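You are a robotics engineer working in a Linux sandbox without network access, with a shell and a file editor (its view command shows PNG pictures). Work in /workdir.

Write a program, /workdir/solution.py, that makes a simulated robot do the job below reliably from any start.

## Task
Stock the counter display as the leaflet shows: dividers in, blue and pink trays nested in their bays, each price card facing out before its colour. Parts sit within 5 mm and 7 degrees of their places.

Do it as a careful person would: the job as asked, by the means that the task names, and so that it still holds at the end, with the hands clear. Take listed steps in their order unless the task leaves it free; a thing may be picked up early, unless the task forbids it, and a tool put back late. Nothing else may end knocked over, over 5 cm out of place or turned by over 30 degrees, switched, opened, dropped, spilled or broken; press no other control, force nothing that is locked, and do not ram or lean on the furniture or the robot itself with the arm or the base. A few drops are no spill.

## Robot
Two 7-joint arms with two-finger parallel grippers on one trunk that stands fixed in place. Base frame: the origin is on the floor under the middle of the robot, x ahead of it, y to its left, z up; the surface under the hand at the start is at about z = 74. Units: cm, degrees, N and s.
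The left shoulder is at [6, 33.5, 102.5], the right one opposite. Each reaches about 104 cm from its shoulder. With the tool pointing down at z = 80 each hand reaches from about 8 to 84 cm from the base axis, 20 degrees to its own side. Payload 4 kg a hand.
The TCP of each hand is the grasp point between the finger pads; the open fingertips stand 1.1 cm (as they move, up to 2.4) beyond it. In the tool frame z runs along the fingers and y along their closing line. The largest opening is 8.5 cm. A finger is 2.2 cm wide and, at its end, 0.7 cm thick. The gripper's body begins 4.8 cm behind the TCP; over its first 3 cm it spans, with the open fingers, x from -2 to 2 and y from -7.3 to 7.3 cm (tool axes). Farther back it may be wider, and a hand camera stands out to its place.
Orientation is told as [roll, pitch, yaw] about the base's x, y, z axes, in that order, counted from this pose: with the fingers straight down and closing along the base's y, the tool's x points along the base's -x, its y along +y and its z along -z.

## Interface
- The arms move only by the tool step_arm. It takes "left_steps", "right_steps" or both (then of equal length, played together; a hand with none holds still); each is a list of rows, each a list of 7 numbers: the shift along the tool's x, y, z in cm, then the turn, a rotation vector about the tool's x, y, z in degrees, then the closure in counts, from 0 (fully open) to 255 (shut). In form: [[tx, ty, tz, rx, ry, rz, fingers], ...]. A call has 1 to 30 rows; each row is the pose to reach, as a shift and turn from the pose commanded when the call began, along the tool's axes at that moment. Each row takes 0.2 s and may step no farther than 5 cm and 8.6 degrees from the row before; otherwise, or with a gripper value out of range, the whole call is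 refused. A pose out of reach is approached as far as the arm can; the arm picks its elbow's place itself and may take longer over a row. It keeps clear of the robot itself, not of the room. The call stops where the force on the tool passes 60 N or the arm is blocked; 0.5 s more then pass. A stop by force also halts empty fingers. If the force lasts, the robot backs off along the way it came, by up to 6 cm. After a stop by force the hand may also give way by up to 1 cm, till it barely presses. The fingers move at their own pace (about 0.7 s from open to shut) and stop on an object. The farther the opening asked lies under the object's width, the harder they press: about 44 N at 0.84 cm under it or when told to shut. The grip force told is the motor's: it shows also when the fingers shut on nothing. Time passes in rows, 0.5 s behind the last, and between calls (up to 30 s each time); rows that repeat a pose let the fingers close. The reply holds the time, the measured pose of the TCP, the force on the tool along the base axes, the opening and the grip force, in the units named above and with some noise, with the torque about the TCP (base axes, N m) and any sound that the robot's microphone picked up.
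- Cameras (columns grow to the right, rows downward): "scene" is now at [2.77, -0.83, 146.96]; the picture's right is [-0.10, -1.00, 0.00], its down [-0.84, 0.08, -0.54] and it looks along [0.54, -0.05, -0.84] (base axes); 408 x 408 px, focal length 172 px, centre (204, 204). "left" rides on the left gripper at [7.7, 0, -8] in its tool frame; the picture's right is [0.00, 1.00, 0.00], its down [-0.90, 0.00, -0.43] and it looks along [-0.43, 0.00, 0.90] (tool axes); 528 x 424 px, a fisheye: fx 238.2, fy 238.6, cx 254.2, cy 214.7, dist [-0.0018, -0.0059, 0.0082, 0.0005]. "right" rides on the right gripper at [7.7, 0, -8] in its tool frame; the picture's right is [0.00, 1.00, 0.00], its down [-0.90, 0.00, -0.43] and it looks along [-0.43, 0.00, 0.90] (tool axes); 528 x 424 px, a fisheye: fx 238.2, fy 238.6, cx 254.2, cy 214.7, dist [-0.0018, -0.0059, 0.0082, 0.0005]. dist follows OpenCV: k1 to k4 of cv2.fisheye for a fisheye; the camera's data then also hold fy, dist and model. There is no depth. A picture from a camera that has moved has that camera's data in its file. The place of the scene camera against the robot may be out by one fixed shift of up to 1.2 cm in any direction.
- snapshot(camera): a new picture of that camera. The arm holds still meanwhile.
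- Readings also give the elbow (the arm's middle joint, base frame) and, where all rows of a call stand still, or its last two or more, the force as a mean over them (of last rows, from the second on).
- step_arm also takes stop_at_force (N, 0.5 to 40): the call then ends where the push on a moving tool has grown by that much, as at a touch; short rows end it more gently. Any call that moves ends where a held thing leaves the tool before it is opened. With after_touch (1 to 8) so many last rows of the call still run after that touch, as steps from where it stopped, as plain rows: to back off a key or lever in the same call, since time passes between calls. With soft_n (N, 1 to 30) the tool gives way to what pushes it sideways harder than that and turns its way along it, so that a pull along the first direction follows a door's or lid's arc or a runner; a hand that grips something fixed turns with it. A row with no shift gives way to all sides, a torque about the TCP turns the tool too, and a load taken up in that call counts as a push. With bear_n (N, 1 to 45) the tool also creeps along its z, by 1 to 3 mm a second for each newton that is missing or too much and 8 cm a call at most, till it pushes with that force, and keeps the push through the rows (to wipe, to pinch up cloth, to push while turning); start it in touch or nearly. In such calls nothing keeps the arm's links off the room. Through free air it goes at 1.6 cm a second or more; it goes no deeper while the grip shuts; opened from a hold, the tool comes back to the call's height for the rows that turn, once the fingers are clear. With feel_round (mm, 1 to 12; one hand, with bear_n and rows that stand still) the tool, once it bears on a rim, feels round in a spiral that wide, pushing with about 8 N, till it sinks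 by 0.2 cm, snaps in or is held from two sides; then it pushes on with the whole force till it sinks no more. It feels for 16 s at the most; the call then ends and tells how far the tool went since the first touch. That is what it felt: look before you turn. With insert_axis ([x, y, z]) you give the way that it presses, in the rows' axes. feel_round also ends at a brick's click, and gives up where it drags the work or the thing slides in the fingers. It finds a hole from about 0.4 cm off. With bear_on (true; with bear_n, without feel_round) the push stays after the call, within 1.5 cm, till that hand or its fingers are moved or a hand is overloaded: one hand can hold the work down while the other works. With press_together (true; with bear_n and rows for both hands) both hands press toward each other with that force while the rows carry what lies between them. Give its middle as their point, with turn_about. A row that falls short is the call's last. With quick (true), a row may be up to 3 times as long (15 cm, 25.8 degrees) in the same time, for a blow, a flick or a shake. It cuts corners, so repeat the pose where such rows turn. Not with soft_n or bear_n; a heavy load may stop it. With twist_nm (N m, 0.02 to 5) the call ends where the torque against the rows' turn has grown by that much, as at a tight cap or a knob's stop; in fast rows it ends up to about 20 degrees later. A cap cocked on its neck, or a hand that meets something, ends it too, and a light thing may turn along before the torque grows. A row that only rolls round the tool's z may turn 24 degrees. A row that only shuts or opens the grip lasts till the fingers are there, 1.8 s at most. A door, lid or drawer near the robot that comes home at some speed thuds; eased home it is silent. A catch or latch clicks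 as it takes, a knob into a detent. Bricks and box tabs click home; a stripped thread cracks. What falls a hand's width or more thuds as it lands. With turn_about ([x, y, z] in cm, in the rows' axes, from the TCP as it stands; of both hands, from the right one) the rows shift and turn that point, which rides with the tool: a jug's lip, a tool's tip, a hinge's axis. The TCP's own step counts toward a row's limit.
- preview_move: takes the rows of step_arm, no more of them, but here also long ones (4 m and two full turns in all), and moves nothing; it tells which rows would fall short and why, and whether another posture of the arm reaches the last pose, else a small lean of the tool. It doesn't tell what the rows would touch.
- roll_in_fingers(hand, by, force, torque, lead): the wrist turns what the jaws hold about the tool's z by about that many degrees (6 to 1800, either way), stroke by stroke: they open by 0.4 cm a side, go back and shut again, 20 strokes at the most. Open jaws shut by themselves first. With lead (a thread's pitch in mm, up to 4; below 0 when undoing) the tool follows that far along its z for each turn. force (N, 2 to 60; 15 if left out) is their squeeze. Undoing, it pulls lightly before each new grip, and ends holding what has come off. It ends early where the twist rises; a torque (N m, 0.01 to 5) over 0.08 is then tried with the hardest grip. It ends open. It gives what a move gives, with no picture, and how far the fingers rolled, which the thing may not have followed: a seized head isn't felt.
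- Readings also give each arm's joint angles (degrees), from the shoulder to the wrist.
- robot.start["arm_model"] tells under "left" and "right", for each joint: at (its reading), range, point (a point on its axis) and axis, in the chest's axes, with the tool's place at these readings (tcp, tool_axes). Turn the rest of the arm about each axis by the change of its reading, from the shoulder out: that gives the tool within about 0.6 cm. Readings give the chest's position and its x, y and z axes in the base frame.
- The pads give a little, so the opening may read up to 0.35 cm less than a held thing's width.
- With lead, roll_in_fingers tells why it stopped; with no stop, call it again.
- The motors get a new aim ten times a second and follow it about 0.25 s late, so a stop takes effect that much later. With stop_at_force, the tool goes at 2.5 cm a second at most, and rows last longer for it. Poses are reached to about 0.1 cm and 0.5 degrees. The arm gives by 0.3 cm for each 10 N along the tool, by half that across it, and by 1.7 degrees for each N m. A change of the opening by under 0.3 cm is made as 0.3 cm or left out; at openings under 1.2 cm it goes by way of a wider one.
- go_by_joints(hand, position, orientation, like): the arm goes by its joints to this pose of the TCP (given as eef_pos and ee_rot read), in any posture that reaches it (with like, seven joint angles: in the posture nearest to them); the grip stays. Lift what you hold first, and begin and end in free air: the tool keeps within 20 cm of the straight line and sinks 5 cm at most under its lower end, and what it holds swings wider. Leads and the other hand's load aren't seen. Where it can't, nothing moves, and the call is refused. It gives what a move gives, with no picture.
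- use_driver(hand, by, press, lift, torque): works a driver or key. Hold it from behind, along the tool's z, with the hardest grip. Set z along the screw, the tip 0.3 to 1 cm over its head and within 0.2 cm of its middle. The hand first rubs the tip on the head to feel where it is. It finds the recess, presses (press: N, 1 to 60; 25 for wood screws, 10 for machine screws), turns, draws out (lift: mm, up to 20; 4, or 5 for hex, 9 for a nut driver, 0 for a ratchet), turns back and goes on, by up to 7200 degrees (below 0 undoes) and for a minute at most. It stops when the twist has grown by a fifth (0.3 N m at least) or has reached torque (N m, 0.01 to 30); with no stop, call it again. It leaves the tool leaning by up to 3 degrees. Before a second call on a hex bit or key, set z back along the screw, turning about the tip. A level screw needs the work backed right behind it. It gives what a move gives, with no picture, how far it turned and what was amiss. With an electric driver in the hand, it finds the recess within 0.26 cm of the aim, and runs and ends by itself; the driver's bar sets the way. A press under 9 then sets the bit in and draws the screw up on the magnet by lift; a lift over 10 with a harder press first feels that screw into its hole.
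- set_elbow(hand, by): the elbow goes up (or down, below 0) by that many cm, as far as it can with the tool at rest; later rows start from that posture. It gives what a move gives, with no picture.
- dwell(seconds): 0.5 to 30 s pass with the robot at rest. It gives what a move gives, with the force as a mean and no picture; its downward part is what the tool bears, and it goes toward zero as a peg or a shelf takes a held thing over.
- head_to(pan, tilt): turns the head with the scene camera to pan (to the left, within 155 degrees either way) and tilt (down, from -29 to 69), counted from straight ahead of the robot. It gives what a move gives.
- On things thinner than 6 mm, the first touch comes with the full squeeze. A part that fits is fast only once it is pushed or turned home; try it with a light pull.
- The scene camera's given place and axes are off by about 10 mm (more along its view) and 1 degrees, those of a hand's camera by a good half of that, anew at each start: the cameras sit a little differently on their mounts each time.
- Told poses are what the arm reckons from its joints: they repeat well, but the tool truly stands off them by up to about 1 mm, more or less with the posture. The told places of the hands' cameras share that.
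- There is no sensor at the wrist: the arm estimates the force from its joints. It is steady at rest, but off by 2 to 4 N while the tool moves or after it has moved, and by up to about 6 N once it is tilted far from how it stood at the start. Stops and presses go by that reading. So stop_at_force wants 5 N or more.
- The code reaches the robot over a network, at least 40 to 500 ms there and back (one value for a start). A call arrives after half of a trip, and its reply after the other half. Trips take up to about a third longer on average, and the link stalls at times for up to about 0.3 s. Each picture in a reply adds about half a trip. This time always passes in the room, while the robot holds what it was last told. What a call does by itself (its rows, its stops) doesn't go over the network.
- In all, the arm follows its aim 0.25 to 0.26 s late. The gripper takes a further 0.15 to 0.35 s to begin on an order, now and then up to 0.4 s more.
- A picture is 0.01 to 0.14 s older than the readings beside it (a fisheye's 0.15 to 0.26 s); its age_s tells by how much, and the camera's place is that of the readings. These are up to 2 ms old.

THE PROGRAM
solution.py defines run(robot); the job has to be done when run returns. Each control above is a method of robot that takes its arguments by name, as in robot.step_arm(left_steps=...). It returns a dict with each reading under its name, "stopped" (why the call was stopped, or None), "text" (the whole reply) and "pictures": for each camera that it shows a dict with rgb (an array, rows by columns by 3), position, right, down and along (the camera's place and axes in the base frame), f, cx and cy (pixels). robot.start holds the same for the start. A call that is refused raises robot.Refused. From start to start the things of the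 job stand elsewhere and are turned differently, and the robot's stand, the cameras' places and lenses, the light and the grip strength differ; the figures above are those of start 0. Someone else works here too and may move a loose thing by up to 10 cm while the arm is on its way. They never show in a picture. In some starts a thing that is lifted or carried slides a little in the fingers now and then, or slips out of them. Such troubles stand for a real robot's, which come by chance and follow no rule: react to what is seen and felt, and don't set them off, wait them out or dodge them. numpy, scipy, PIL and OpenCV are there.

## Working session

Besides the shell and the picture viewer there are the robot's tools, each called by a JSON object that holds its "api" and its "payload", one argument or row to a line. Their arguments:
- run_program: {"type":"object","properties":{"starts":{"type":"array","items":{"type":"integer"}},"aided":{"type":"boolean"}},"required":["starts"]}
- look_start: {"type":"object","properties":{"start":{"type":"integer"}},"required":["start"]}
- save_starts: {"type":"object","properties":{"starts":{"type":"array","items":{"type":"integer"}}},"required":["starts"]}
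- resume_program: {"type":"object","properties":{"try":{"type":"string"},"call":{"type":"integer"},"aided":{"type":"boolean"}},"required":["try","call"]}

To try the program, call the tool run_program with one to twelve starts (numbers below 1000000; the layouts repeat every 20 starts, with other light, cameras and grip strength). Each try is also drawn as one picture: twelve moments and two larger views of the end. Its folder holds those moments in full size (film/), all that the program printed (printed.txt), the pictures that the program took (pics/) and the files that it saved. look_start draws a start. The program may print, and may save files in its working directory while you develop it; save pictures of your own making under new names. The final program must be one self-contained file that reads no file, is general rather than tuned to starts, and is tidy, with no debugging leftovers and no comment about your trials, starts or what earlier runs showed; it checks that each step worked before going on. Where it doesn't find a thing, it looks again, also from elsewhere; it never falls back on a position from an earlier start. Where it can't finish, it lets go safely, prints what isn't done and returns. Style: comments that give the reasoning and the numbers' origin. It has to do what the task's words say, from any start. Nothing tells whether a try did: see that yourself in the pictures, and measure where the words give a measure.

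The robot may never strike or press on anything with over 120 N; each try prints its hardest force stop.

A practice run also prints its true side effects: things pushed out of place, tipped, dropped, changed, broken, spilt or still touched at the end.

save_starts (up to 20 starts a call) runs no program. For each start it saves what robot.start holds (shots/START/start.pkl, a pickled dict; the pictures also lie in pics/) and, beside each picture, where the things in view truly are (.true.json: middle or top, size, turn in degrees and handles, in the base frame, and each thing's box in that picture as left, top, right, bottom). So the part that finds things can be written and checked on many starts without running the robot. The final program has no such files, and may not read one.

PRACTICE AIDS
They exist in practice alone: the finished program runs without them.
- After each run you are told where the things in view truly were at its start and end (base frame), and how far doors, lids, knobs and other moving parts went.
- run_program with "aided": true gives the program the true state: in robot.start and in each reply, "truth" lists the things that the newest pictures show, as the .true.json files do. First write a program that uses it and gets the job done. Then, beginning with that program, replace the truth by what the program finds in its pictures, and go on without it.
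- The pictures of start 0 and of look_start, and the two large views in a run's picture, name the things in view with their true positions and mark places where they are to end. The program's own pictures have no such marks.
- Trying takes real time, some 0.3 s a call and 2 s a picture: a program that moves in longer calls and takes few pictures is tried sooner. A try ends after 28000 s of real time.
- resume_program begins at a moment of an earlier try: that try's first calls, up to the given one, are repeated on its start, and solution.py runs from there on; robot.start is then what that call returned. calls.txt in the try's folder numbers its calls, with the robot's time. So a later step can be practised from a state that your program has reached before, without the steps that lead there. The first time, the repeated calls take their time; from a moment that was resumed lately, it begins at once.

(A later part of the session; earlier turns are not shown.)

```bash
cd /workdir && grep -v "refit" runs/042_start471/log.txt | sed -n '/RAISED/,$p' | cut -c1-220 | head -50; echo ....; grep -v "refit" runs/042_start471/log.txt | grep -B14 -m1 RAISED | cut -c1-220
```

```text
 83   157    shift_part RAISED Trouble('the divider slipped out of the fingers')
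 83   157  carry_out RAISED Trouble('the divider slipped out of the fingers')
 83   157  recover place[  0.  -12.8   2.2]
 83   157    free_hand
 87   180    review [ 38.52 -12.03  76.41]
109   231      located divider [ 41.53 -12.17  76.27] up [ 0.   -0.74  0.67] 
113   237  choose (divider[ 34.15 -13.59  73.9    0.09   0.14  97.19], right, 0, place[  0.  -12.8   2.2], 4.36)
120   253    shift True off [-0.03  0.06  0.08 -0.    0.    0.1 ] z 7.08 open 0.29 j [  43.   22.   10.  122.   -6.   37. -111.]
126   267    shift True off [-0.01 -0.    0.   -0.2   0.09  0.07] z 7.00 open 0.29 j [  3.  33. -11. 101.   8.  46. -17.]
128   267    held: [-0.03 -0.01 -0.05 -0.   -0.32 -0.01] D [-0.05 -0.   -0.03 -0.07] share 0.95/0.88 fits 1  
129   271    shift True off [ 0.01 -0.02  0.01 -0.09  0.08  0.15] z 4.18 open 0.29 j [  3.  38. -10.  99.   9.  44. -17.]
131   271    held: [-0.06  0.02 -0.07  0.    0.18  0.02] D [-0.   -0.04  0.03 -0.01] share 0.98/0.82 fits 1  
131   271    short 0.0
132   273    shift True off [-0.01  0.02  0.   -0.1   0.26  0.15] z 3.80 open 0.29 j [  3.  38. -10.  98.   9.  44. -17.]
133   276    shift True off [-0.04 -0.01  0.23  0.    0.16 -0.25] z 2.28 open 0.29 j [  4.  40.  -9.  99.   9.  42. -18.]
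137   281      seated: [-0.06 -0.03 -0.01  0.03 -0.24 -0.23] D [ 0.01  0.04 -0.02  0.02] share 0.95/0.90 fits 1  est [  0.05 -12.81   2.22]
137   281    filled [0.06 0.35]
141   288  choose (divider[ 28.23 -16.51  73.91  -0.08  -0.13  95.48], left, 0, place[0.  0.  2.2], 5.03)
149   306    shift True off [-0.02  0.08  0.03 -0.    0.    0.  ] z 7.03 open 0.29 j [ 51.  45. -27.  81.  22.  59.   2.]
155   321    shift True off [-0.    0.04  0.06 -0.1  -0.19  0.24] z 7.03 open 0.29 j [ 28.  61. -47.  57.  41.  76. 113.]
157   321    held: [-0.05  0.02 -0.06 -0.   -0.34  0.02] D [0.07 0.05 0.04 0.02] share 0.99/0.78 fits 1  
158   324    shift True off [-0.02  0.01 -0.02 -0.   -0.02  0.11] z 4.19 open 0.29 j [ 28.  66. -47.  52.  43.  77. 116.]
160   324    held: [ 0.01 -0.   -0.19 -0.   -0.69 -0.  ] D [-0.03  0.05 -0.    0.06] share 0.79/0.65 fits 2  
160   324    short 0.0
161   327    shift True off [ 0.02  0.01  0.05  0.1  -0.21  0.05] z 3.86 open 0.29 j [ 28.  66. -47.  51.  43.  77. 116.]
162   330      !! stopped in row 12 (left hand): the force on the tool changed by as much as was asked; the  [] 
162   330    shift False off [ 0.11  0.    0.37  0.1  -0.71  0.05] z 2.43 open 0.29 j [ 28.  67. -47.  52.  44.  75. 116.]
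166   334      seated: [ 0.04 -0.05  0.03  0.06 -0.13  0.05] D [ 0.03 -0.05  0.01 -0.01] share 0.79/0.76 fits 2  est [0.01 0.01 2.22]
166   334    filled [0.02 0.16]
166   334  choose RAISED Trouble('no divider can be taken')
166   334  recover place[ 0.  12.8  2.2]
166   334    free_hand
172   354    review [ 41.53 -12.17  76.27]
186   383  choose RAISED Trouble('no divider can be taken')
186   383  recover place[ 0.  12.8  2.2]
186   383    free_hand
186   383    review [ 41.43 -12.16  76.28]
198   409  choose RAISED Trouble('no divider can be taken')
198   409  recover place[ 0.  12.8  2.2]
198   409    free_hand
198   409    review [ 41.41 -12.14  76.23]
211   436  choose RAISED Trouble('no divider can be taken')
211   436  recover place[ 0.  12.8  2.2]
211   436    free_hand
211   436    review [ 41.42 -12.15  76.22]
223   462  choose RAISED Trouble('no divider can be taken')
223   462  recover place[ 0.  12.8  2.2]
223   462    free_hand
223   462    review [ 41.41 -12.16  76.28]
236   490  choose RAISED Trouble('no divider can be taken')
....
  0     0  overview ((30, 16, 90), (55, 42, 35), (62, 30, 160), (32, 45, 180))
 25    39  calibrate [np.float64(0.7828014184397163), np.float64(0.8615378689275708)] display[ 53.06 -11.97  73.97   0.     0.     0.09] [array([-0.07,  0.39, -1.12,  0.14, -0.47,  0.24]), array([-0.5 ,  0.54, -0.19,  0.
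 63   104  calibrate [np.float64(0.8636363636363636), np.float64(0.8893740902474527)] display[ 53.04 -11.95  73.91   0.    -0.01   0.03] [array([-0.19,  0.14, -1.19, -0.21, -0.39,  0.28]), array([-0.6 ,  0.38, -0.18, -0.
 74   140  faces_out True
 74   140  faces_out True
 76   140  choose (divider[ 38.65 -11.96  73.92  -0.02  -0.01  90.06], right, 0, place[  0.  -12.8   2.2], 5.11)
 83   157      !! stopped in row 7 (right hand): the held thing left the tool; the commanded pose is now the [] time: 157.0 | left_eef_pos: [30.07, 44.06, 107.98] | left_ee_rot: [0.0, 0.1, 119.7] | left_contact_force: [0
 83   157    shift_part RAISED Trouble('the divider slipped out of the fingers')
```

View /workdir/runs/042_start471/film.png

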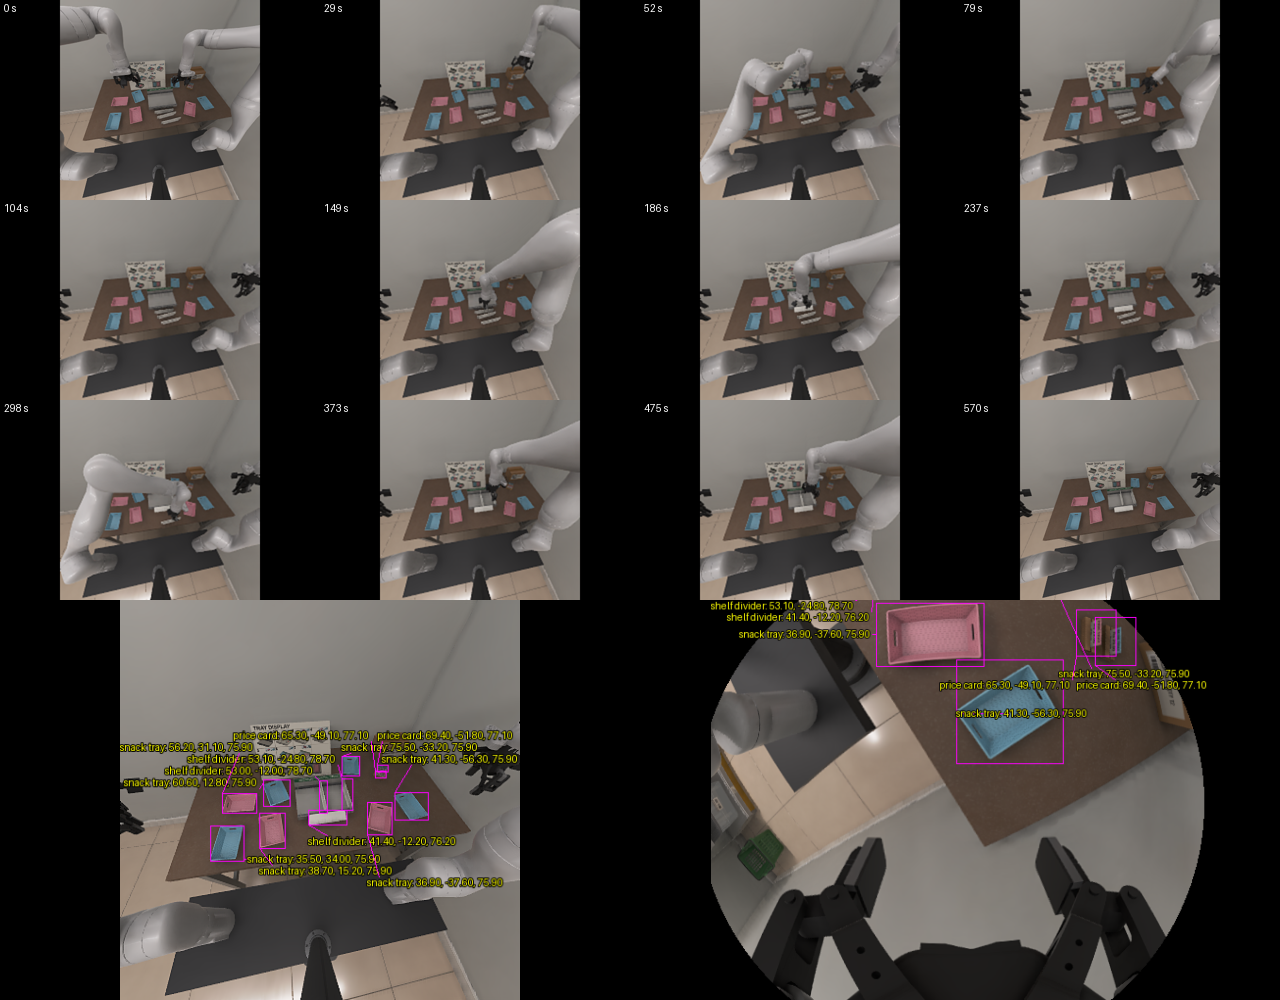

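```bash
cd /workdir && cat src/g_parts.py src/i_plan.py
```

```text
# ---------------------------------------------------------------- the three kinds of parts

class Grasp:
    """The tool's pose in a part's frame. `give` is how the part yields as the fingers shut; dear grasps come last."""

    def __init__(self, tool, opening, cost, give=np.eye(4)):
        self.tool, self.opening, self.cost, self.give = tool, opening, cost, give

    def on(self, T):
        return T @ self.give @ self.tool


class Kind:
    """What a kind of part looks like and how it is handled.

    patches     what the search by colour looks for
    stands      height of its origin over the table as it waits
    play        how far it may stand from where it was last seen (3 x cm, 3 x degrees, in its own axes)
    slide       how far it may lie off its grasp, in the tool's axes: flat pads let a plate move only in its own plane
    seated      how far it may lie off its seat once it is let go, in its own axes
    opening     of the fingers, to let go
    mouth       how far over its seat it enters what guides it
    spare       how much higher than planned it may be let go, if it has slid deeper into the fingers
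    flip        turns it over within about the same outline
    feel        steps across and along the fingers' faces, to find a slot that it has missed
    """
    slide, seated, spare = (0.8, 0.02, 0.8, 0.05, 6, 0.05), (0.4, 0.4, 0.3, 3, 3, 3), 0.25
    feel = [(across, 0) for across in (0, 0, 0.12, -0.12, 0.25, -0.25)]     # a divider's slots leave 2 mm to either side


class Divider(Kind):
    name, opening, mouth, stands = "divider", 1.8, RAIL - DECK, 0.0
    turns, yaws, play = (0, 180), range(0, 180, 3), (0.8, 0.4, 0.04, 0.2, 0.1, 2)
    seated = (0.2, 0.2, 0.3, 0.3, 3, 1)         # its foot keeps it upright, and its slots keep it in line
    flip, lying = pose((0, 0, 5), (180, 0, 0)), pose((0, 0, 0.9), (90, 0, 0))

    def __init__(self):
        self.shape, self.patches = divider_shape(), [("grey", 4.7, 9, 0.3), ("grey", 0.2, 7.5, 0.9)]
        # By its faces, 3 cm deep.
        self.grasps = [Grasp(flat(0, 0, 0, side) @ tool_pose((shift, 0, 4.4), 0, lean), 1.8, abs(shift) / 3 + abs(lean) / 15)
                       for side in (0, 180) for shift in (0, -3, 3, -6, 6) for lean in (0, -15, 15, -30, 30)]
        # Close beside another one, there is only room for fingers that are barely open.
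        self.grasps += [Grasp(flat(0, 0, 0, side) @ tool_pose((shift, 0, 4.4), 0, lean), 1.0, 4 + abs(shift) / 3 + abs(lean) / 15)
                        for side in (0, 180) for shift in (0, -3, 3) for lean in (0, -20, 20)]
        # Fallen on its side, by the half of its foot that then stands up, 0.65 cm deep.
        self.grasps += [Grasp(flat(0, 0, 0, side) @ inv(self.lying) @ tool_pose((shift, -0.1, 3.55), yaw), 1.8, abs(shift))
                        for side in (0, 180) for shift in (0, -3, 3) for yaw in (0, 180)]


class Tray(Kind):
    opening, mouth, stands, spare = 2.0, 5.0, 0.0, 0.7
    turns, yaws, play = (0, 180), range(0, 180, 4), (0.6, 0.6, 0.04, 0.2, 0.2, 3)
    slide = (0.8, 0.05, 0.8, 1.5, 6, 0.7)       # held by one wall, it sags by 2 degrees
    flip = pose((0, 0, 7.1), (180, 0, 0))

    def __init__(self, tint):
        self.name, self.shape, self.patches = tint + " tray", tray_shape(tint), [(tint, 3.6, 7.7, 5.2)]
        # By the middle of a wall, along its slope, 1.6 cm deep. The bays seldom leave room beside the long walls.
        walls = [flat(0, 0, 0, turn) @ pose((-half, 0, 3.55), (0, -28, 0))
                 for turn, half in ((0, 7.65), (180, 7.65), (90, 5.15), (270, 5.15))]
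        self.grasps = [Grasp(wall @ tool_pose((0, 0, 0.8), side, lean), 2.0, abs(lean) / 12 + 2 * (number > 1))
                       for number, wall in enumerate(walls) for side in (-90, 90) for lean in (0, -10, 10, -20, 20, -32, 32)]


class Card(Kind):
    opening, mouth, stands = 1.3, RAIL - CHANNEL_FLOOR, 0.8
    turns, play, flip = (0,), (0.2, 0.5, 0.05, 0.3, 3, 2), pose((0, 0, 4.6), (180, 0, 0))
    feel = [(0, 0), (0, 0), *itertools.product((0.1, -0.1), (0.2, -0.2))]       # its guides leave 1.4 and 2.8 mm

    def __init__(self, tint):
        self.name, self.shape, self.tint = tint + " card", card_shape(tint), tint
        # By its faces, 1.4 cm deep. Its slot lets it tip by some 8 degrees, which helps at the end of the reach.
        self.grasps = [Grasp(tool_pose((0, 0, 5.6), side, lean), 1.5 + abs(tip) / 12, abs(lean) / 15 + abs(tip) / 2,
                             pose((0, 0, 0.6), (0, tip, 0)) @ pose((0, 0, -0.6)))
                       for side in (-90, 90) for lean in (0, -15, 15, -30, 30) for tip in (0, -4, 4, -7, 7, -10, 10, -13, 13)]


class Part(Body):
    def __init__(self, kind, T):
        super().__init__(kind.shape, T, kind.name)
        self.kind, self.place, self.tried, self.ledge = kind, None, [], None

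    def lies(self):
        """Whether it is over 45 degrees from upright."""
        return self.T[2, 2] < 0.7


class Place:
    """Where a part is to go, in the display's frame.

    `drop` is how far it may slide home by itself, where the fingers have no room to take it all the way.
    """

    def __init__(self, kind, seat, drop=0.3, lead=0.0):
        self.kind, self.seat, self.drop, self.lead = kind, seat, drop, lead


def leaflet_steps():
    """The places in the leaflet's order: three dividers, blue and pink trays by turns (four and three), two cards."""
    divider, trays = Divider(), {tint: Tray(tint) for tint in BAYS}
    return [*(Place(divider, flat(0, y, DECK)) for y in SLOTS),
            *(Place(trays[tint], flat(0, BAYS[tint], DECK + k // 2 * NEST), *((2.6, 0.55) if k > 1 else ()))
              for k, tint in zip(range(7), itertools.cycle(BAYS))),
            *(Place(Card(tint), flat(CHANNEL_X, y, CHANNEL_FLOOR), 1.4) for tint, y in BAYS.items())]


# ---------------------------------------------------------------- choosing what to take, and how

CARRY = 7.0                 # a carried part passes this far over the table: 2 cm over any loose thing
BACK = pose((0, 0, -7))     # from a grasp to where the fingers are clear and the camera sees the part
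TIPS, TIPS_APART = pose((0, 0, -2.35)), 2.5         # from the fingertips to the TCP, at the opening used for pushing
OVERHANG = 1.8              # of a card at the table's edge: the fingers take 1.4 cm of it, and it would fall at 2.3
SHOWINGS = ((-19, 0), (-13, 26))        # where a card is shown: before the display, or else toward the hand's own side
# Distance, turn and lean of the hand that watches, the best view first; the last ones look under a hand that leans its way.
POSTS = [*itertools.product((27, 32, 38, 44), (87, 70, 105), (33, 20)), *itertools.product((38, 44), (87, 70), (45,))]


class Move:
    """A part to be brought to a place by an arm; `seat` is the part's pose there."""

    def __init__(self, part, place, arm, grasp, seat):
        self.part, self.place, self.arm, self.grasp, self.seat, self.cost = part, place, arm, grasp, seat, 0.0
        self.showing = SHOWINGS[0]


class Stroke:
    """Two fingertips press on a part at the tool pose `touch` and make a level `motion`, which should leave it at `goal`."""

    def __init__(self, part, arm, touch, motion, goal):
        self.part, self.arm, self.goal = part, arm, goal
        self.course = [raised(touch, 8), touch, motion @ touch, raised(motion @ touch, 11)]


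class Planner(Survey):

    def lifts(self, T, grasp):
        """The tool's poses as it lifts a part from pose T: along the part's own height, as out of a slot, if that is upright."""
        tool, rise = T @ grasp, max(CARRY - (T[2, 3] - self.table), 3.0)
        if tool[2, 2] < -0.3:
            return [T @ pose((0, 0, rise)) @ grasp if T[2, 2] > 0.9 else raised(tool, rise)]
        # A level hand, at the table's corner, rises by over half its width and swings the wrist out round the shoulder.
        swung = flat(*tool[:3, 3] + (14, 0, 11), -65 - bearing(tool[:3, 2])) @ shifted(tool, -tool[:3, 3])
        return [raised(tool, 11), swung]

    def before(self, seat, ahead, height):
        """A pose over a seat and toward the robot: a divider's seat is only 1.5 mm from the header."""
        return shifted(seat, self.display.T[:3, :3] @ (-ahead, 0, height))

    def stops(self, move):
        """Where the part stops on its way; at the first stop it is measured in the fingers.

        A card is shown to the other hand over the bare table, since at its place it would be white before the light
        wall; it leans back by 20 degrees, since an upright face in the shade is as dark as the table.
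        """
        over = self.before(move.seat, 2.5, max(move.part.kind.mouth + 2, CARRY - move.place.seat[2, 3]))
        (x, y), side = move.showing, move.arm.side
        shown = self.display.T @ flat(x, y * side, CARRY, 90 * side) @ pose(turn=(0, 20, 0))
        return [shown, over] if move.part.kind in self.cards else [over]

    def taking(self, grasp, T):
        """The tool's poses before a part at pose T, on it, and with the part lifted."""
        return [grasp.on(T) @ BACK, grasp.on(T), *self.lifts(T @ grasp.give, grasp.tool)]

    def placing(self, move, grasp):
        """The tool's poses at the stops, at the seat, and drawn back from there."""
        return [T @ grasp for T in (*self.stops(move), move.seat, move.seat @ grasp @ BACK @ inv(grasp))]

    def posts(self, arm, held, poses):
        """Poses from which the free hand sees a part held at pose `held` from the side, clear of the holding arm's poses.

        The holding hand's own camera sees a divider or a card only edge-on, and little of a tray.
        """
        helper, course = self.other(arm), [poses[0], *(T for a, b in zip(poses, poses[1:]) for T in line(a, b, 5, 15))]
        for distance, turn, lean in POSTS:
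            T = helper.drawn_in(aimed(apply(held, (0, 0, 1)), distance, heading(self.display.T) - turn * helper.side, lean), 2.7)
            if helper.strain([T]) < np.inf and self.arm_gaps(arm, course, T).min() > 2.5:
                yield T

    def release_height(self, move, tool, spare=0.0):
        """How far over `tool` the fingers have to stay to keep 1 mm from the things round the seat as they open."""
        heights = np.arange(0, move.place.drop + spare + 0.05, 0.1)
        poses = [raised(tool, height) for height in heights]
        gaps = [self.hand_gaps(move.arm, poses, opening, [move.part]) for opening in (0.3, 0.9, move.part.kind.opening)]
        clear = np.min(gaps, 0) > 0.1
        return heights[clear.argmax()] if clear.any() else None

    def effort(self, arm, poses):
        if self.arm_gaps(arm, poses, self.aside(self.other(arm))).min() < 1:
            return np.inf
        return arm.strain(poses) + norm(poses[1][:3, 3] - arm.shoulder) / 40

    def takings(self, part, T):
        """(arm, grasp, cost) for each way to take the part at pose T; room and reach to spare make it cheap."""
        for arm, grasp in itertools.product(self.arms, part.kind.grasps):
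            before, at, *_ = poses = self.taking(grasp, T)
            cost = grasp.cost + self.effort(arm, poses)
            if cost < np.inf and apply(T @ grasp.give - T, part.shape.middle)[2] > -0.1:    # it cannot give downward
                gap = self.hand_gaps(arm, [at, *line(at, before, 2)], grasp.opening, [part]).min()
                if gap > 0.15:
                    yield arm, grasp, cost + 2 / (gap + 0.3)

    def moves(self, part, place, takings):
        """The takings that also do at the place, cheapest first."""
        moves = []
        for (arm, grasp, cost), turn in itertools.product(takings, part.kind.turns):
            move = Move(part, place, arm, grasp, self.display.T @ place.seat @ flat(0, 0, 0, turn))
            goal = move.seat @ grasp.tool
            if place in self.places and goal[:3, 2] @ self.display.T[:3, 0] < -0.1:     # it would lean over the header
                continue
            move.cost = cost + self.effort(arm, self.placing(move, grasp.tool))
            drop = self.release_height(move, goal) if move.cost < np.inf else None
            if drop is not None:
                move.cost += drop + 2 * part.tried.count((arm, grasp))
                moves.append(move)
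        return sorted(moves, key=lambda move: move.cost)

    def approach(self, arm, opening, course):
        """Gets the arms ready. Returns a clear way to the first pose from where the arm can follow the others, or None."""
        self.rest(self.other(arm))
        arm.raise_elbow()
        arm.asked = opening
        try:
            return self.way_to(arm, course[0], then=course[1:])
        except NoWay:
            return None

    def workable(self, move, T):
        """Whether the arm has a clear way to the part at pose T and on to the place, and can be watched there.

        Sets where a card is shown.
        """
        arm, taking, card = move.arm, self.taking(move.grasp, T), move.part.kind in self.cards
        approach = self.approach(arm, move.grasp.opening, taking)
        for move.showing in SHOWINGS[:None if card else 1] if approach else ():
            stop, *onward = poses = self.placing(move, move.grasp.tool)
            posts = self.posts(arm, self.stops(move)[0], [stop] if card else poses)
            if move.place in self.places and next(posts, None) is None:
                continue
            for way in itertools.islice(self.ways(arm, approach.joints, taking[-1], stop, move.part, move.grasp.tool, onward), 3):
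                if arm.reaches([*approach.sketch(), *taking[1:], *way.sketch(), *onward]):
                    return True
        return False

    def free_spots(self, part):
        """Places on the table, 3.5 cm from everything else, where the part could be set down."""
        attitude = Divider.lying if isinstance(part.kind, Divider) and part.lies() else np.eye(4)
        spots = [flat(x, y, 0, yaw) @ attitude
                 for x in (-20, -12, -3, 6, 14) for y in range(-54, 55, 6) for yaw in range(0, 180, 45)]
        outlines = carried(self.display.T @ np.array(spots), part.shape.outline)
        inside = apply(inv(self.top.T), outlines)[..., 0].min(1) > 2
        clear = self.gaps(outlines, 0, [part, self.top]) > 3.5
        return [Place(part.kind, spot) for spot, good in zip(spots, inside & clear) if good]

    def shunts(self, part, place):
        """Moves of a part to spots from where it can be brought to the place, or, without a place, just out of the way."""
        takings, moves = list(self.takings(part, part.T)), []
        spots = self.free_spots(part) if takings else []
        for spot in spots[::1 + len(spots) // 25]:
            onward = self.moves(part, place, self.takings(part, self.display.T @ spot.seat)) if place else []
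            for move in self.moves(part, spot, takings)[:2] if onward or not place else []:
                move.cost += onward[0].cost if place else 0
                moves.append(move)
        return sorted(moves, key=lambda move: move.cost)

    def strokes(self, part, choices):
        """Strokes for which the hand has room and reach, cheapest first; a choice is (touch, motion, goal, cost)."""
        found = []
        for arm, (touch, motion, goal, cost) in itertools.product(self.arms, choices):
            stroke = Stroke(part, arm, touch, motion, goal)
            poses = [T for a, b in zip(stroke.course, stroke.course[1:]) for T in line(a, b, 4, 20)]
            cost += self.effort(arm, poses) + RANDOM.uniform(0, 0.5)        # so that one that fails is not just repeated
            if cost < np.inf and self.hand_gaps(arm, poses, TIPS_APART, [part, self.top]).min() > 0.15:
                found.append((cost, stroke))
        return [stroke for _, stroke in sorted(found, key=lambda entry: entry[0])]

    def rakes(self, divider):
        """A divider on its side stands up like a rake when the raised edge of its foot is drawn outward and pressed down."""
        edge = apply(divider.T, (0, 0.9 * np.sign(divider.T[2, 1]), 0.1))
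        if edge[2] > self.table + 2.3 or abs(divider.T[2, 1]) < 0.9:       # it rests on something
            return []
        out = flat(*edge, bearing(-divider.T[:3, 2]))
        goal, motion = out @ flat(0.6, 0, self.table - edge[2], 90), pose(1.5 * out[:3, 0])
        # The fingers stand 0.55 cm off centre and lean away, to leave room for the plate as it comes up.
        return self.strokes(divider, [(out @ pose((0.55, along, 0), (0, 10, 0)) @ tool_pose((0, 0, 0), yaw) @ TIPS, motion, goal,
                                       abs(along) / 4) for along in (0, -2, 2, -4, 4) for yaw in (0, 180)])

    def ledge(self, card, place):
        """A pose at the table's free corner where the card's top overhangs, and a level hand can take it by its faces."""
        face = np.sign(card.T[2, 0])
        spots = [self.top.T @ flat(x, y, 0.08, yaw) @ pose((OVERHANG - 4.6, 0, 0), (0, 90, 0)) @ flat(0, 0, 0, 90 + 90 * face)
                 for away in range(5, 26, 4) for x, y, yaw in ((0, -away, 180), (away, 0, 90))]
        moves = [(move, T) for T in spots for move in self.moves(card, place, self.takings(card, T))[:8]]
        return next((T for move, T in sorted(moves, key=lambda entry: entry[0].cost) if self.workable(move, T)), None)

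    def next_corner(self, card, goal):
        """Where a card that slides to a point heads first: on the shortest way, in legs of 35 cm, that stays 5 cm from things."""
        grid = apply(self.top.T, [(x, y, 0) for x in range(9, 50, 8) for y in range(-129, 0, 8)])
        nodes = np.vstack([card.middle(), goal, grid]) * [1, 1, 0] + [0, 0, self.table + 0.1]
        legs = nodes[:, None] - nodes
        points = nodes + np.linspace(0, 1, 12)[:, None, None, None] * legs
        crowding = (5 - self.gaps(points.reshape(-1, 1, 3), 0, [card, self.top])).clip(0).reshape(points.shape[:3]).mean(0)
        depth = (points[..., 0].mean(0) - self.top.T[0, 3]) / 30        # the hands reach the table's front best
        costs = (norm(legs, axis=-1) * (1 + 10 * crowding + depth ** 2) + 10) * (norm(legs, axis=-1) < 35)
        return nodes[dijkstra(costs, indices=1, return_predecessors=True)[1][0]]

    def drags(self, card, place):
        """A lying card cannot be pinched off the table, so it is slid to the ledge: first to 4 cm before it, then out."""
        if card.ledge is None or card.miss(card.ledge)[0] < 0.2:        # if it is there already, this one has not served
            card.ledge = self.ledge(card, place)
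        if card.ledge is None:
            return []
        here, there = (flat(*apply(T, card.shape.middle), bearing(T[:3, 2])) for T in (card.T, card.ledge))
        off, propped = inv(there) @ here, card.middle()[2] > self.table + 0.4
        turn, corner = -heading(off), there[:3, 3]
        if not (-6 < off[0, 3] < 1 and abs(off[1, 3]) < 2 and abs(turn) < 20):
            corner = self.next_corner(card, apply(there, (-4, 0, 0)))
            turn = np.clip(turn, -100, 100) * (self.gaps(here[None, None, :3, 3], 0, [card, self.top])[0] > 3.8)
        shift = (corner - here[:3, 3]) * [1, 1, 0]
        shift *= 4 / max(norm(shift), 4) if propped else 1.0      # it will drop from under the fingers
        motions = {share: shifted(here, share * shift) @ flat(0, 0, 0, share * turn) @ inv(here) for share in (1, 0.6, 0.3)}
        # The fingers give way along their closing line, so that had best lie across the stroke.
        askew = {yaw: abs((here @ flat(0, 0, 0, yaw))[:3, 1] @ unit(shift)) for yaw in range(0, 360, 45)}
        return self.strokes(card, [(here @ tool_pose((-0.8, 0, 0.08), yaw, lean) @ TIPS, motion, motion @ card.T,
                                    abs(lean) / 5 + 10 * (1 - share) + 2 * askew[yaw])
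                                   for share, motion in motions.items() for yaw in askew for lean in (0, -20, 20)])

    def options(self, place):
        """What can be done toward filling the place, the most direct first; a fallen part may lie in the way, so it leads."""
        loose = self.loose(place.kind)
        for parts in ([part for part in loose if self.fallen(part)], loose):
            direct = [move for part in parts for move in self.moves(part, place, self.takings(part, part.T))]
            yield from sorted(direct, key=lambda move: move.cost)[:30]
            for part in parts:
                if part.kind in self.cards:
                    yield from self.drags(part, place)[:20] if self.fallen(part) else ()
                elif isinstance(part.kind, Divider) and part.lies():
                    yield from self.rakes(part)
                    yield from self.shunts(part, None)[:10]
                else:
                    yield from self.shunts(part, place)[:10]
        for other in self.loose():      # a neighbour may leave the fingers no room
            if other.kind not in self.cards and any(0 < norm(other.middle() - part.middle()) < 18 for part in loose):
                yield from self.shunts(other, None)[:10]

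    def choose(self, place):
        for step in self.options(place):
            if self.workable(step, step.part.T) if isinstance(step, Move) else self.approach(step.arm, TIPS_APART, step.course):
                return step
        raise Trouble("no %s can be taken" % place.kind.name)
```

```bash
cd /workdir && ls runs/042_start471/pics | tail -12; cat src/c_models.py; grep -v "refit" runs/042_start479/log.txt | sed -n '/blue card slipped/,$p' | cut -c1-200 | head -60
```

```text
291_right.json
291_right.png
296_right.json
296_right.png
300_right.json
300_right.png
305_right.json
305_right.png
309_right.json
309_right.png
313_right.json
313_right.png


# ---------------------------------------------------------------- the things (sizes measured in close-up pictures)

DECK, RAIL = 2.2, 3.4       # heights of the display's deck and of its slotted rails
SLOTS = (-12.8, 0.0, 12.8)
BAYS = {"blue": 6.4, "pink": -6.4}      # the leaflet has blue on the left, as seen from the front
CHANNEL_X, CHANNEL_FLOOR, CHANNEL_TOP = -10.06, 0.6, 2.76       # where the cards stand
NEST = 0.6                  # rise from one nested tray to the next


def display_shape():
    """Origin under the middle of the deck, x toward the header."""
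    wall, rail, channel = (165, 163, 158), (105, 105, 108), (75, 75, 78)
    width = (-14.5, 14.5)
    header = box((9.6, 9.85), width, (0, 10), wall)
    solids = [box((-9.6, 9.6), width, (0, DECK), TINTS["grey"]), box((-9.85, -9.6), width, (0, RAIL), wall), header,
              box((9.58, 9.6), (-14.3, 14.3), (7.1, 9.9), TINTS["green"])]
    ends = [-14.5, *(y + side * 0.35 for y in SLOTS for side in (-1, 1)), 14.5]
    solids += [box(xs, ys, (DECK, RAIL), rail) for xs in ((-9.6, -8.5), (8.5, 9.6)) for ys in zip(ends[::2], ends[1::2])]
    for y in BAYS.values():
        solids.append(box((-10.45, -9.85), (y - 2.5, y + 2.5), (0.2, 1.03), channel))
        for side in (-1, 1):
            solids += [box((-10.3, -9.85), (y + side * 3.13, y + side * 3.31), (0.2, CHANNEL_TOP), channel),
                       box((-10.45, -10.3), (y + side * 2.5, y + side * 3.31), (0.2, CHANNEL_TOP), channel)]
    return Shape(solids, 0.6, [box((-10.45, 9.85), width, (0, RAIL), wall), header])


def divider_shape():
    """Origin under the middle of the foot, x along the plate."""
    outline = (9.45, 0), (9.45, 4), (9.15, 4.7), (8.45, 5)
    plate = Solid([(side * x, y, z) for side in (-1, 1) for y in (-0.15, 0.15) for x, z in outline], (205, 203, 198))
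    return Shape([plate, box((-7.5, 7.5), (-0.9, 0.9), (0, 0.2), (170, 168, 162))], 0.45)


def tray_shape(tint):
    """Origin under the middle of the floor, x along the tray. The walls slope by 28 degrees up to a bead."""
    colour = np.array(TINTS[tint])
    solids = [box((-5.8, 5.8), (-3.36, 3.36), (0, 0.15), colour)]
    ring = [(1, 1), (-1, 1), (-1, -1), (1, -1)]
    for pair in zip(ring, ring[1:] + ring[:1]):
        solids += [Solid([(sx * (x - d), sy * (y - d), z) for sx, sy in pair for d in (0, 0.2)
                          for x, y, z in ((5.8, 3.36, 0), (7.7, 5.2, 3.6))], colour),
                   Solid([(sx * (7.75 - d), sy * (5.25 - d), z) for sx, sy in pair for d in (0, 0.3) for z in (3.4, 3.7)],
                         1.1 * colour)]
    outline = (5.8, 3.36, 0), (7.8, 5.3, 3.4), (7.8, 5.3, 3.7)
    return Shape(solids, 0.6, [Solid([(sx * x, sy * y, z) for sx, sy in ring for x, y, z in outline], colour)])


def card_shape(tint):
    """Origin in the middle of the lower edge; the printed face looks along -x and is cream below a coloured band."""
    body = box((-0.08, 0.08), (-2.85, 2.85), (0, 4.6), 1.1 * np.array(TINTS[tint]))
    return Shape([body], 0.25, paint=[box((-0.09, -0.08), (-2.85, 2.85), (0, 3.24), (230, 218, 195))])


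def block_shape():
    """The wooden stand of the cards, with two slots across x."""
    wood, width = TINTS["wood"], (-3.75, 3.75)
    ribs = [box((x + side * 0.16, x + side * 1.35), width, (0.8, 2), wood) for x in (-2.5, 2.5) for side in (-1, 1)]
    return Shape([box((-3.85, 3.85), width, (0, 0.8), wood), *ribs], 0.5, [box((-3.85, 3.85), width, (0, 2), wood)])


def table_shape():
    """The table, which stands in a corner of the room. Origin at the top's free corner, at the front left."""
    top, floor = ((0, 70), (-140, 0)), box((-200, 70), (-140, 200), (-75, -74), (190, 165, 145))
    walls = [box((-60, 90), (-170, -138), (0, 99), UNKNOWN), box((72, 90), (-170, 30), (0, 99), UNKNOWN)]
    return Shape([box(*top, (-2.5, -0.1), TINTS["table"])], 2.0, [box(*top, (-74, 0), UNKNOWN), *walls], [floor, *walls])


DISPLAY, BLOCK, TOP = display_shape(), block_shape(), table_shape()
LEAFLET = Shape([Solid([(x + d, y, z) for d in (0, 0.3) for y in (-21, 21) for x, z in ((-4, 0), (9.7, 26.4))],
                       (190, 186, 175))], 1.0)      # an A3 board that leans back by 28 degrees
CARTON = Shape([box((-7.5, 7.5), (-15, 9.5), (0, 13), UNKNOWN)], 3.0)       # oversize: it is only placed by its colour
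STAND = Shape([box((-10, 15.5), (-45.5, 45.5), (70, 74), (60, 60, 65))], 50.0)      # the plate that bears the arms


def gripper_shape(opening):
    """What the gripper hides from its own camera, in the tool frame. The tips draw back as the fingers open."""
    inner, tip = opening / 2, np.interp(opening, (0, 4, 8.5), (2.5, 2.3, 1.3))
    solids = [box((-3.8, 3.8), (-3.8, 3.8), (-9, -6.0), UNKNOWN)]
    for side in (-1, 1):
        pad = [(inner - 0.1, tip), (inner + 0.9, tip), (inner + 1.5, tip - 0.7), (inner + 1.5, tip - 4), (inner - 0.1, tip - 4)]
        links = [(inner, tip - 3.9), (inner + 3.1, tip - 4.1), (7.0, -6.8), (1, -8), (0.5 * inner, tip - 6.5)]
        solids += [Solid([(x, side * y, z) for x in (-half, half) for y, z in outline], UNKNOWN)
                   for outline, half in ((pad, 1.2), (links, 1.5))]
    return Shape(solids, 3.0)
477   956  carry_out RAISED Trouble('the blue card slipped out of the fingers')
477   956  recover place[-10.06   6.4    0.6 ]
477   956    free_hand
481   971    review [ 26.94 -29.81  77.1 ]
494   997        faces_out True
494   997        head_lead 0.00
494   997      located blue card [ 23.57 -29.6   74.37] up [ 1.   -0.    0.01] 
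497  1002      not workable left [21.8  52.88] 0
498  1002      not workable left [21.8  52.88] 2
499  1002      not workable left [21.8  48.88] 36
500  1002      not workable left [21.8  52.88] 36
501  1002      not workable left [21.8  52.88] 18
502  1002      not workable left [21.8  52.88] 4
503  1002      not workable left [21.8  52.88] 72
504  1002      not workable left [21.8  48.88] 38
505  1002      not workable left [21.8  52.88] 38
506  1002      not workable left [21.8  52.88] 20
507  1002      not workable left [21.8  48.88] 40
508  1002      not workable left [21.8  48.88] 42
508  1002      not workable left [40.   55.06] 83
508  1002      not workable left [36.   55.07] 83
508  1002      not workable left [44.   55.06] 83
508  1002      not workable left [36.   55.07] 85
508  1002      not workable left [40.   55.06] 85
508  1002      not workable left [32.   55.07] 85
508  1002      not workable left [32.   55.07] 83
508  1002      not workable left [28.   55.08] 85
508  1002      not workable left [44.   55.06] 85
510  1002    ledge [ 0.5  -9.    0.08]
511  1002  choose stroke (blue card[ 25.42 -30.96  74.35 -28.44 -86.19 -28.27], left, [ 24.21 -30.08  76.8 ], [28.74  0.87 76.8 ]) yaw 99 -> 135
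519  1043  pushed [28.7   0.91 87.21] [ 44.  26. -15. 111.   9.  44. -18.]
519  1043  review [27.9   0.91 74.37]
532  1069  choose stroke (blue card[ 29.84  -0.72  74.22  -1.24 -89.82  -0.96], right, [28.34 -0.69 76.66], [28.76 16.87 76.66]) yaw -91 -> -90
539  1095  pushed [28.75 16.87 86.89] [ 46.  47. -36.  78.  28.  64.   4.]
539  1095  review [27.95 16.87 74.23]
556  1130  choose stroke (blue card[ 30.37  16.75  74.27   0.31 -90.03   0.56], left, [29.43 17.31 76.55], [24.86 49.45 76.55]) yaw -134 -> -135
563  1156  pushed [24.9  49.49 87.62] [-30.  23.  16. 119.  -7.  59.   6.]
563  1156  review [23.53 48.92 74.27]
576  1183  choose stroke (blue card[ 26.74  48.08  74.22   0.98 -89.75   1.58], left, [26.04 48.06 76.52], [21.1  48.88 76.52]) yaw -178 -> 180
579  1193    !! stopped in row 18 (left hand): the force on the tool changed by as much as was asked; the  [] 
583  1207  pushed [21.07 48.87 87.55] [ -7.  19.  32. 129.   3.  50.  36.]
583  1207  review [19.47 48.87 74.23]
597  1237    not workable left [21.95 48.89] 36
598  1237    not workable left [21.95 48.89] 38
599  1237    not workable left [21.95 48.89] 40
600  1237    not workable left [21.95 48.89] 42
601  1237    not workable left [21.95 48.89] 44
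603  1237  choose (blue card[ 21.95  48.89  74.27  -0.27 -90.88   0.17], left, 78, place[-10.06   6.4    0.6 ], 14.94)
611  1266    shift True off [-0.    0.02  0.03  0.    0.   -0.  ] z 11.12 open 0.17 j [-104.   64.   17.  122.  -38.   88.  -80.]
612  1270    shift True off [ 0.05 -0.01 -0.01 -0.07  0.05  0.08] z 11.16 open 0.17 j [ -73.   64.    4.  102.  -41.   94. -101.]
613  1270      preview left hand would fall short: row 4, 5, 6, 7, 8 (row 4: the arm would meet the robot's body; short by 5.6 cm and 20.0 degrees; anoth
614  1270      preview left hand would fall short: row 4, 5 (row 4: the arm would meet the robot's body; short by 3.1 cm and 11.0 degrees; another postur
615  1270      preview left hand would fall short: row 4, 5, 6, 7, 8 (row 4: the arm would meet the robot's body; short by 5.6 cm and 20.0 degrees; anoth
616  1270      preview left hand would fall short: row 4, 5 (row 4: the arm would meet the robot's body; short by 3.1 cm and 11.0 degrees; another postur
616  1270  carry_out RAISED NoWay('no clear way for the left hand')
616  1270  recover place[-10.06   6.4    0.6 ]
616  1270    free_hand
617  1273      shift True off [-0.01 -0.01 -0.02 -0.    0.   -0.  ] z 11.15 open 0.17 j [ -73.   64.    4.  102.  -41.   95. -101.]
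620  1278      shift True off [ 0.   -0.03 -0.07 -0.27 -0.36 -0.07] z 11.11 open 0.17 j [-104.   64.   17.  121.  -38.   88.  -80.]
621  1281      shift True off [ 0.02  0.02 -0.01  0.2   0.09 -0.02] z 3.34 open 0.17 j [-105.   76.   15.  115.  -42.   84.  -77.]
```

View /workdir/runs/042_start479/film.png

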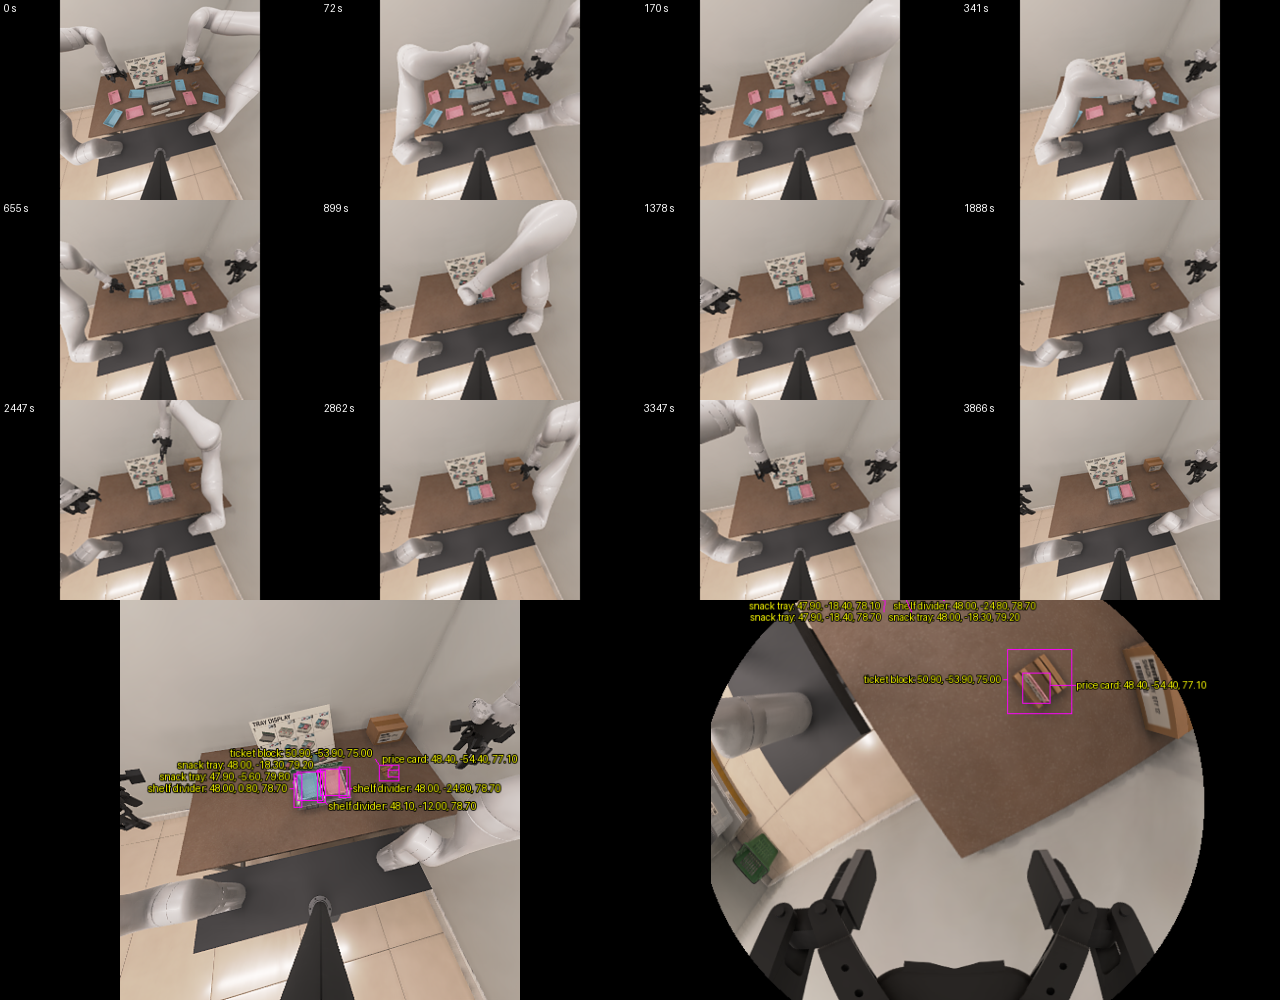

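```bash
cd /workdir && grep -v "refit" runs/042_start479/log.txt | sed -n '/^621/,$p' | cut -c1-260 | head -30; echo; grep -v "refit" runs/042_start479/log.txt | grep -B12 -m1 "blue card slipped" | cut -c1-260
```

```text
621  1281      shift True off [ 0.02  0.02 -0.01  0.2   0.09 -0.02] z 3.34 open 0.17 j [-105.   76.   15.  115.  -42.   84.  -77.]
622  1286      shift True off [ 0.01 -0.03  0.02  0.32 -0.19 -0.07] z -0.01 open 0.17 j [-106.   81.   14.  112.  -42.   82.  -76.]
624  1290      !!  ['heard: thud, thud'] time: 1290.3 | left_eef_pos: [10.37, 52.39, 75.86] | left_ee_rot: [-82.2, 4.6, 60.4] | left_contact_force: [3.6, -0.7, -2.1] | left_mean force: [3.38, -0.58, -2.03] | left_moment: [-0.35, -0.05, -0.16] | left_opening: 1
629  1307    review [19.66 48.85 74.4 ]
640  1331      NOT located blue card [19.66 48.85 74.4 ] up [ 0.99 -0.    0.16] 
640  1331      overview ((45, 10, 200), (68, 18, 120), (45, 55, 90), (28, 32, 40))
678  1408      overview ((30, 16, 90), (55, 42, 35), (62, 30, 160), (32, 45, 180))
719  1482    review [19.66 48.85 74.4 ]
730  1506      NOT located blue card [19.66 48.85 74.4 ] up [ 0.99 -0.    0.16] 
730  1506      overview ((45, 10, 200), (68, 18, 120), (45, 55, 90), (28, 32, 40))
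769  1583      overview ((30, 16, 90), (55, 42, 35), (62, 30, 160), (32, 45, 180))
810  1658  choose RAISED Trouble('no blue card can be taken')
810  1658  recover place[-10.06   6.4    0.6 ]
810  1658    free_hand
810  1658    review [19.66 48.85 74.4 ]
822  1684      NOT located blue card [19.66 48.85 74.4 ] up [ 0.99 -0.    0.16] 
822  1684      overview ((45, 10, 200), (68, 18, 120), (45, 55, 90), (28, 32, 40))
862  1761      overview ((30, 16, 90), (55, 42, 35), (62, 30, 160), (32, 45, 180))
903  1836    review [19.66 48.85 74.4 ]
914  1861      NOT located blue card [19.66 48.85 74.4 ] up [ 0.99 -0.    0.16] 
914  1861      overview ((45, 10, 200), (68, 18, 120), (45, 55, 90), (28, 32, 40))
953  1939      overview ((30, 16, 90), (55, 42, 35), (62, 30, 160), (32, 45, 180))
994  2016  choose RAISED Trouble('no blue card can be taken')
994  2016  recover place[-10.06   6.4    0.6 ]
994  2016    free_hand
994  2016    review [19.66 48.85 74.4 ]
1005  2040      NOT located blue card [19.66 48.85 74.4 ] up [ 0.99 -0.    0.16] 
1005  2040      overview ((45, 10, 200), (68, 18, 120), (45, 55, 90), (28, 32, 40))
1045  2121      overview ((30, 16, 90), (55, 42, 35), (62, 30, 160), (32, 45, 180))
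1087  2197    review [19.66 48.85 74.4 ]

451   907    shift True off [ 0.03 -0.01 -0.1   0.14 -0.08 -0.05] z 10.80 open 0.4 j [ 39.  29. -32. 116.  58.  56. -21.]
453   907    held: [-0.18  0.01  0.16  1.93 -0.62 -0.75] D [-0.08 -0.01  0.04 -0.11] share 0.94/0.79 fits 1  
454   911    shift True off [ 0.04  0.06  0.07 -0.22  0.27 -0.05] z 9.80 open 0.4 j [ 40.  30. -29. 117.  63.  53. -25.]
456   911    held: [ 0.18  0.05 -0.06  0.54 -0.16  0.44] D [-0.02  0.03  0.01  0.  ] share 0.94/0.79 fits 1  
456   911    short 1.5
457   915    shift True off [-0.08  0.01  0.02  0.09  0.27  0.19] z 9.37 open 0.4 j [ 40.  31. -29. 118.  64.  53. -27.]
458   920    shift True off [-0.04 -0.03  0.06  0.09  0.27  0.19] z 5.51 open 0.4 j [ 43.  36. -26. 120.  71.  50. -35.]
462   924      seated: [ 0.08  0.12 -0.02  0.25  0.3   0.72] D [ 0.03 -0.12 -0.06  0.04] share 0.92/0.84 fits 1  est [-0.11  6.4   4.05]
462   924    filled [0.13 0.79]
468   937  choose (blue card[ 53.19 -53.32  74.9   -0.11   0.98  12.75], right, 0, place[-10.06   6.4    0.6 ], 5.01)
475   952    shift True off [0.01 0.04 0.03 0.   0.   0.  ] z 7.03 open 0.17 j [-45.  46. -40.  84.  32.  63. 100.]
477   956    !! stopped in row 17 (right hand): the held thing left the tool; the commanded pose is now th [] time: 956.3 | left_eef_pos: [29.94, 43.96, 107.91] | left_ee_rot: [0.0, -0.1, 120.1] | left_contact_force: [1.2, -0.9, 0.5] | left_moment: [0.1, 0.16,
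477   956  carry_out RAISED Trouble('the blue card slipped out of the fingers')
```

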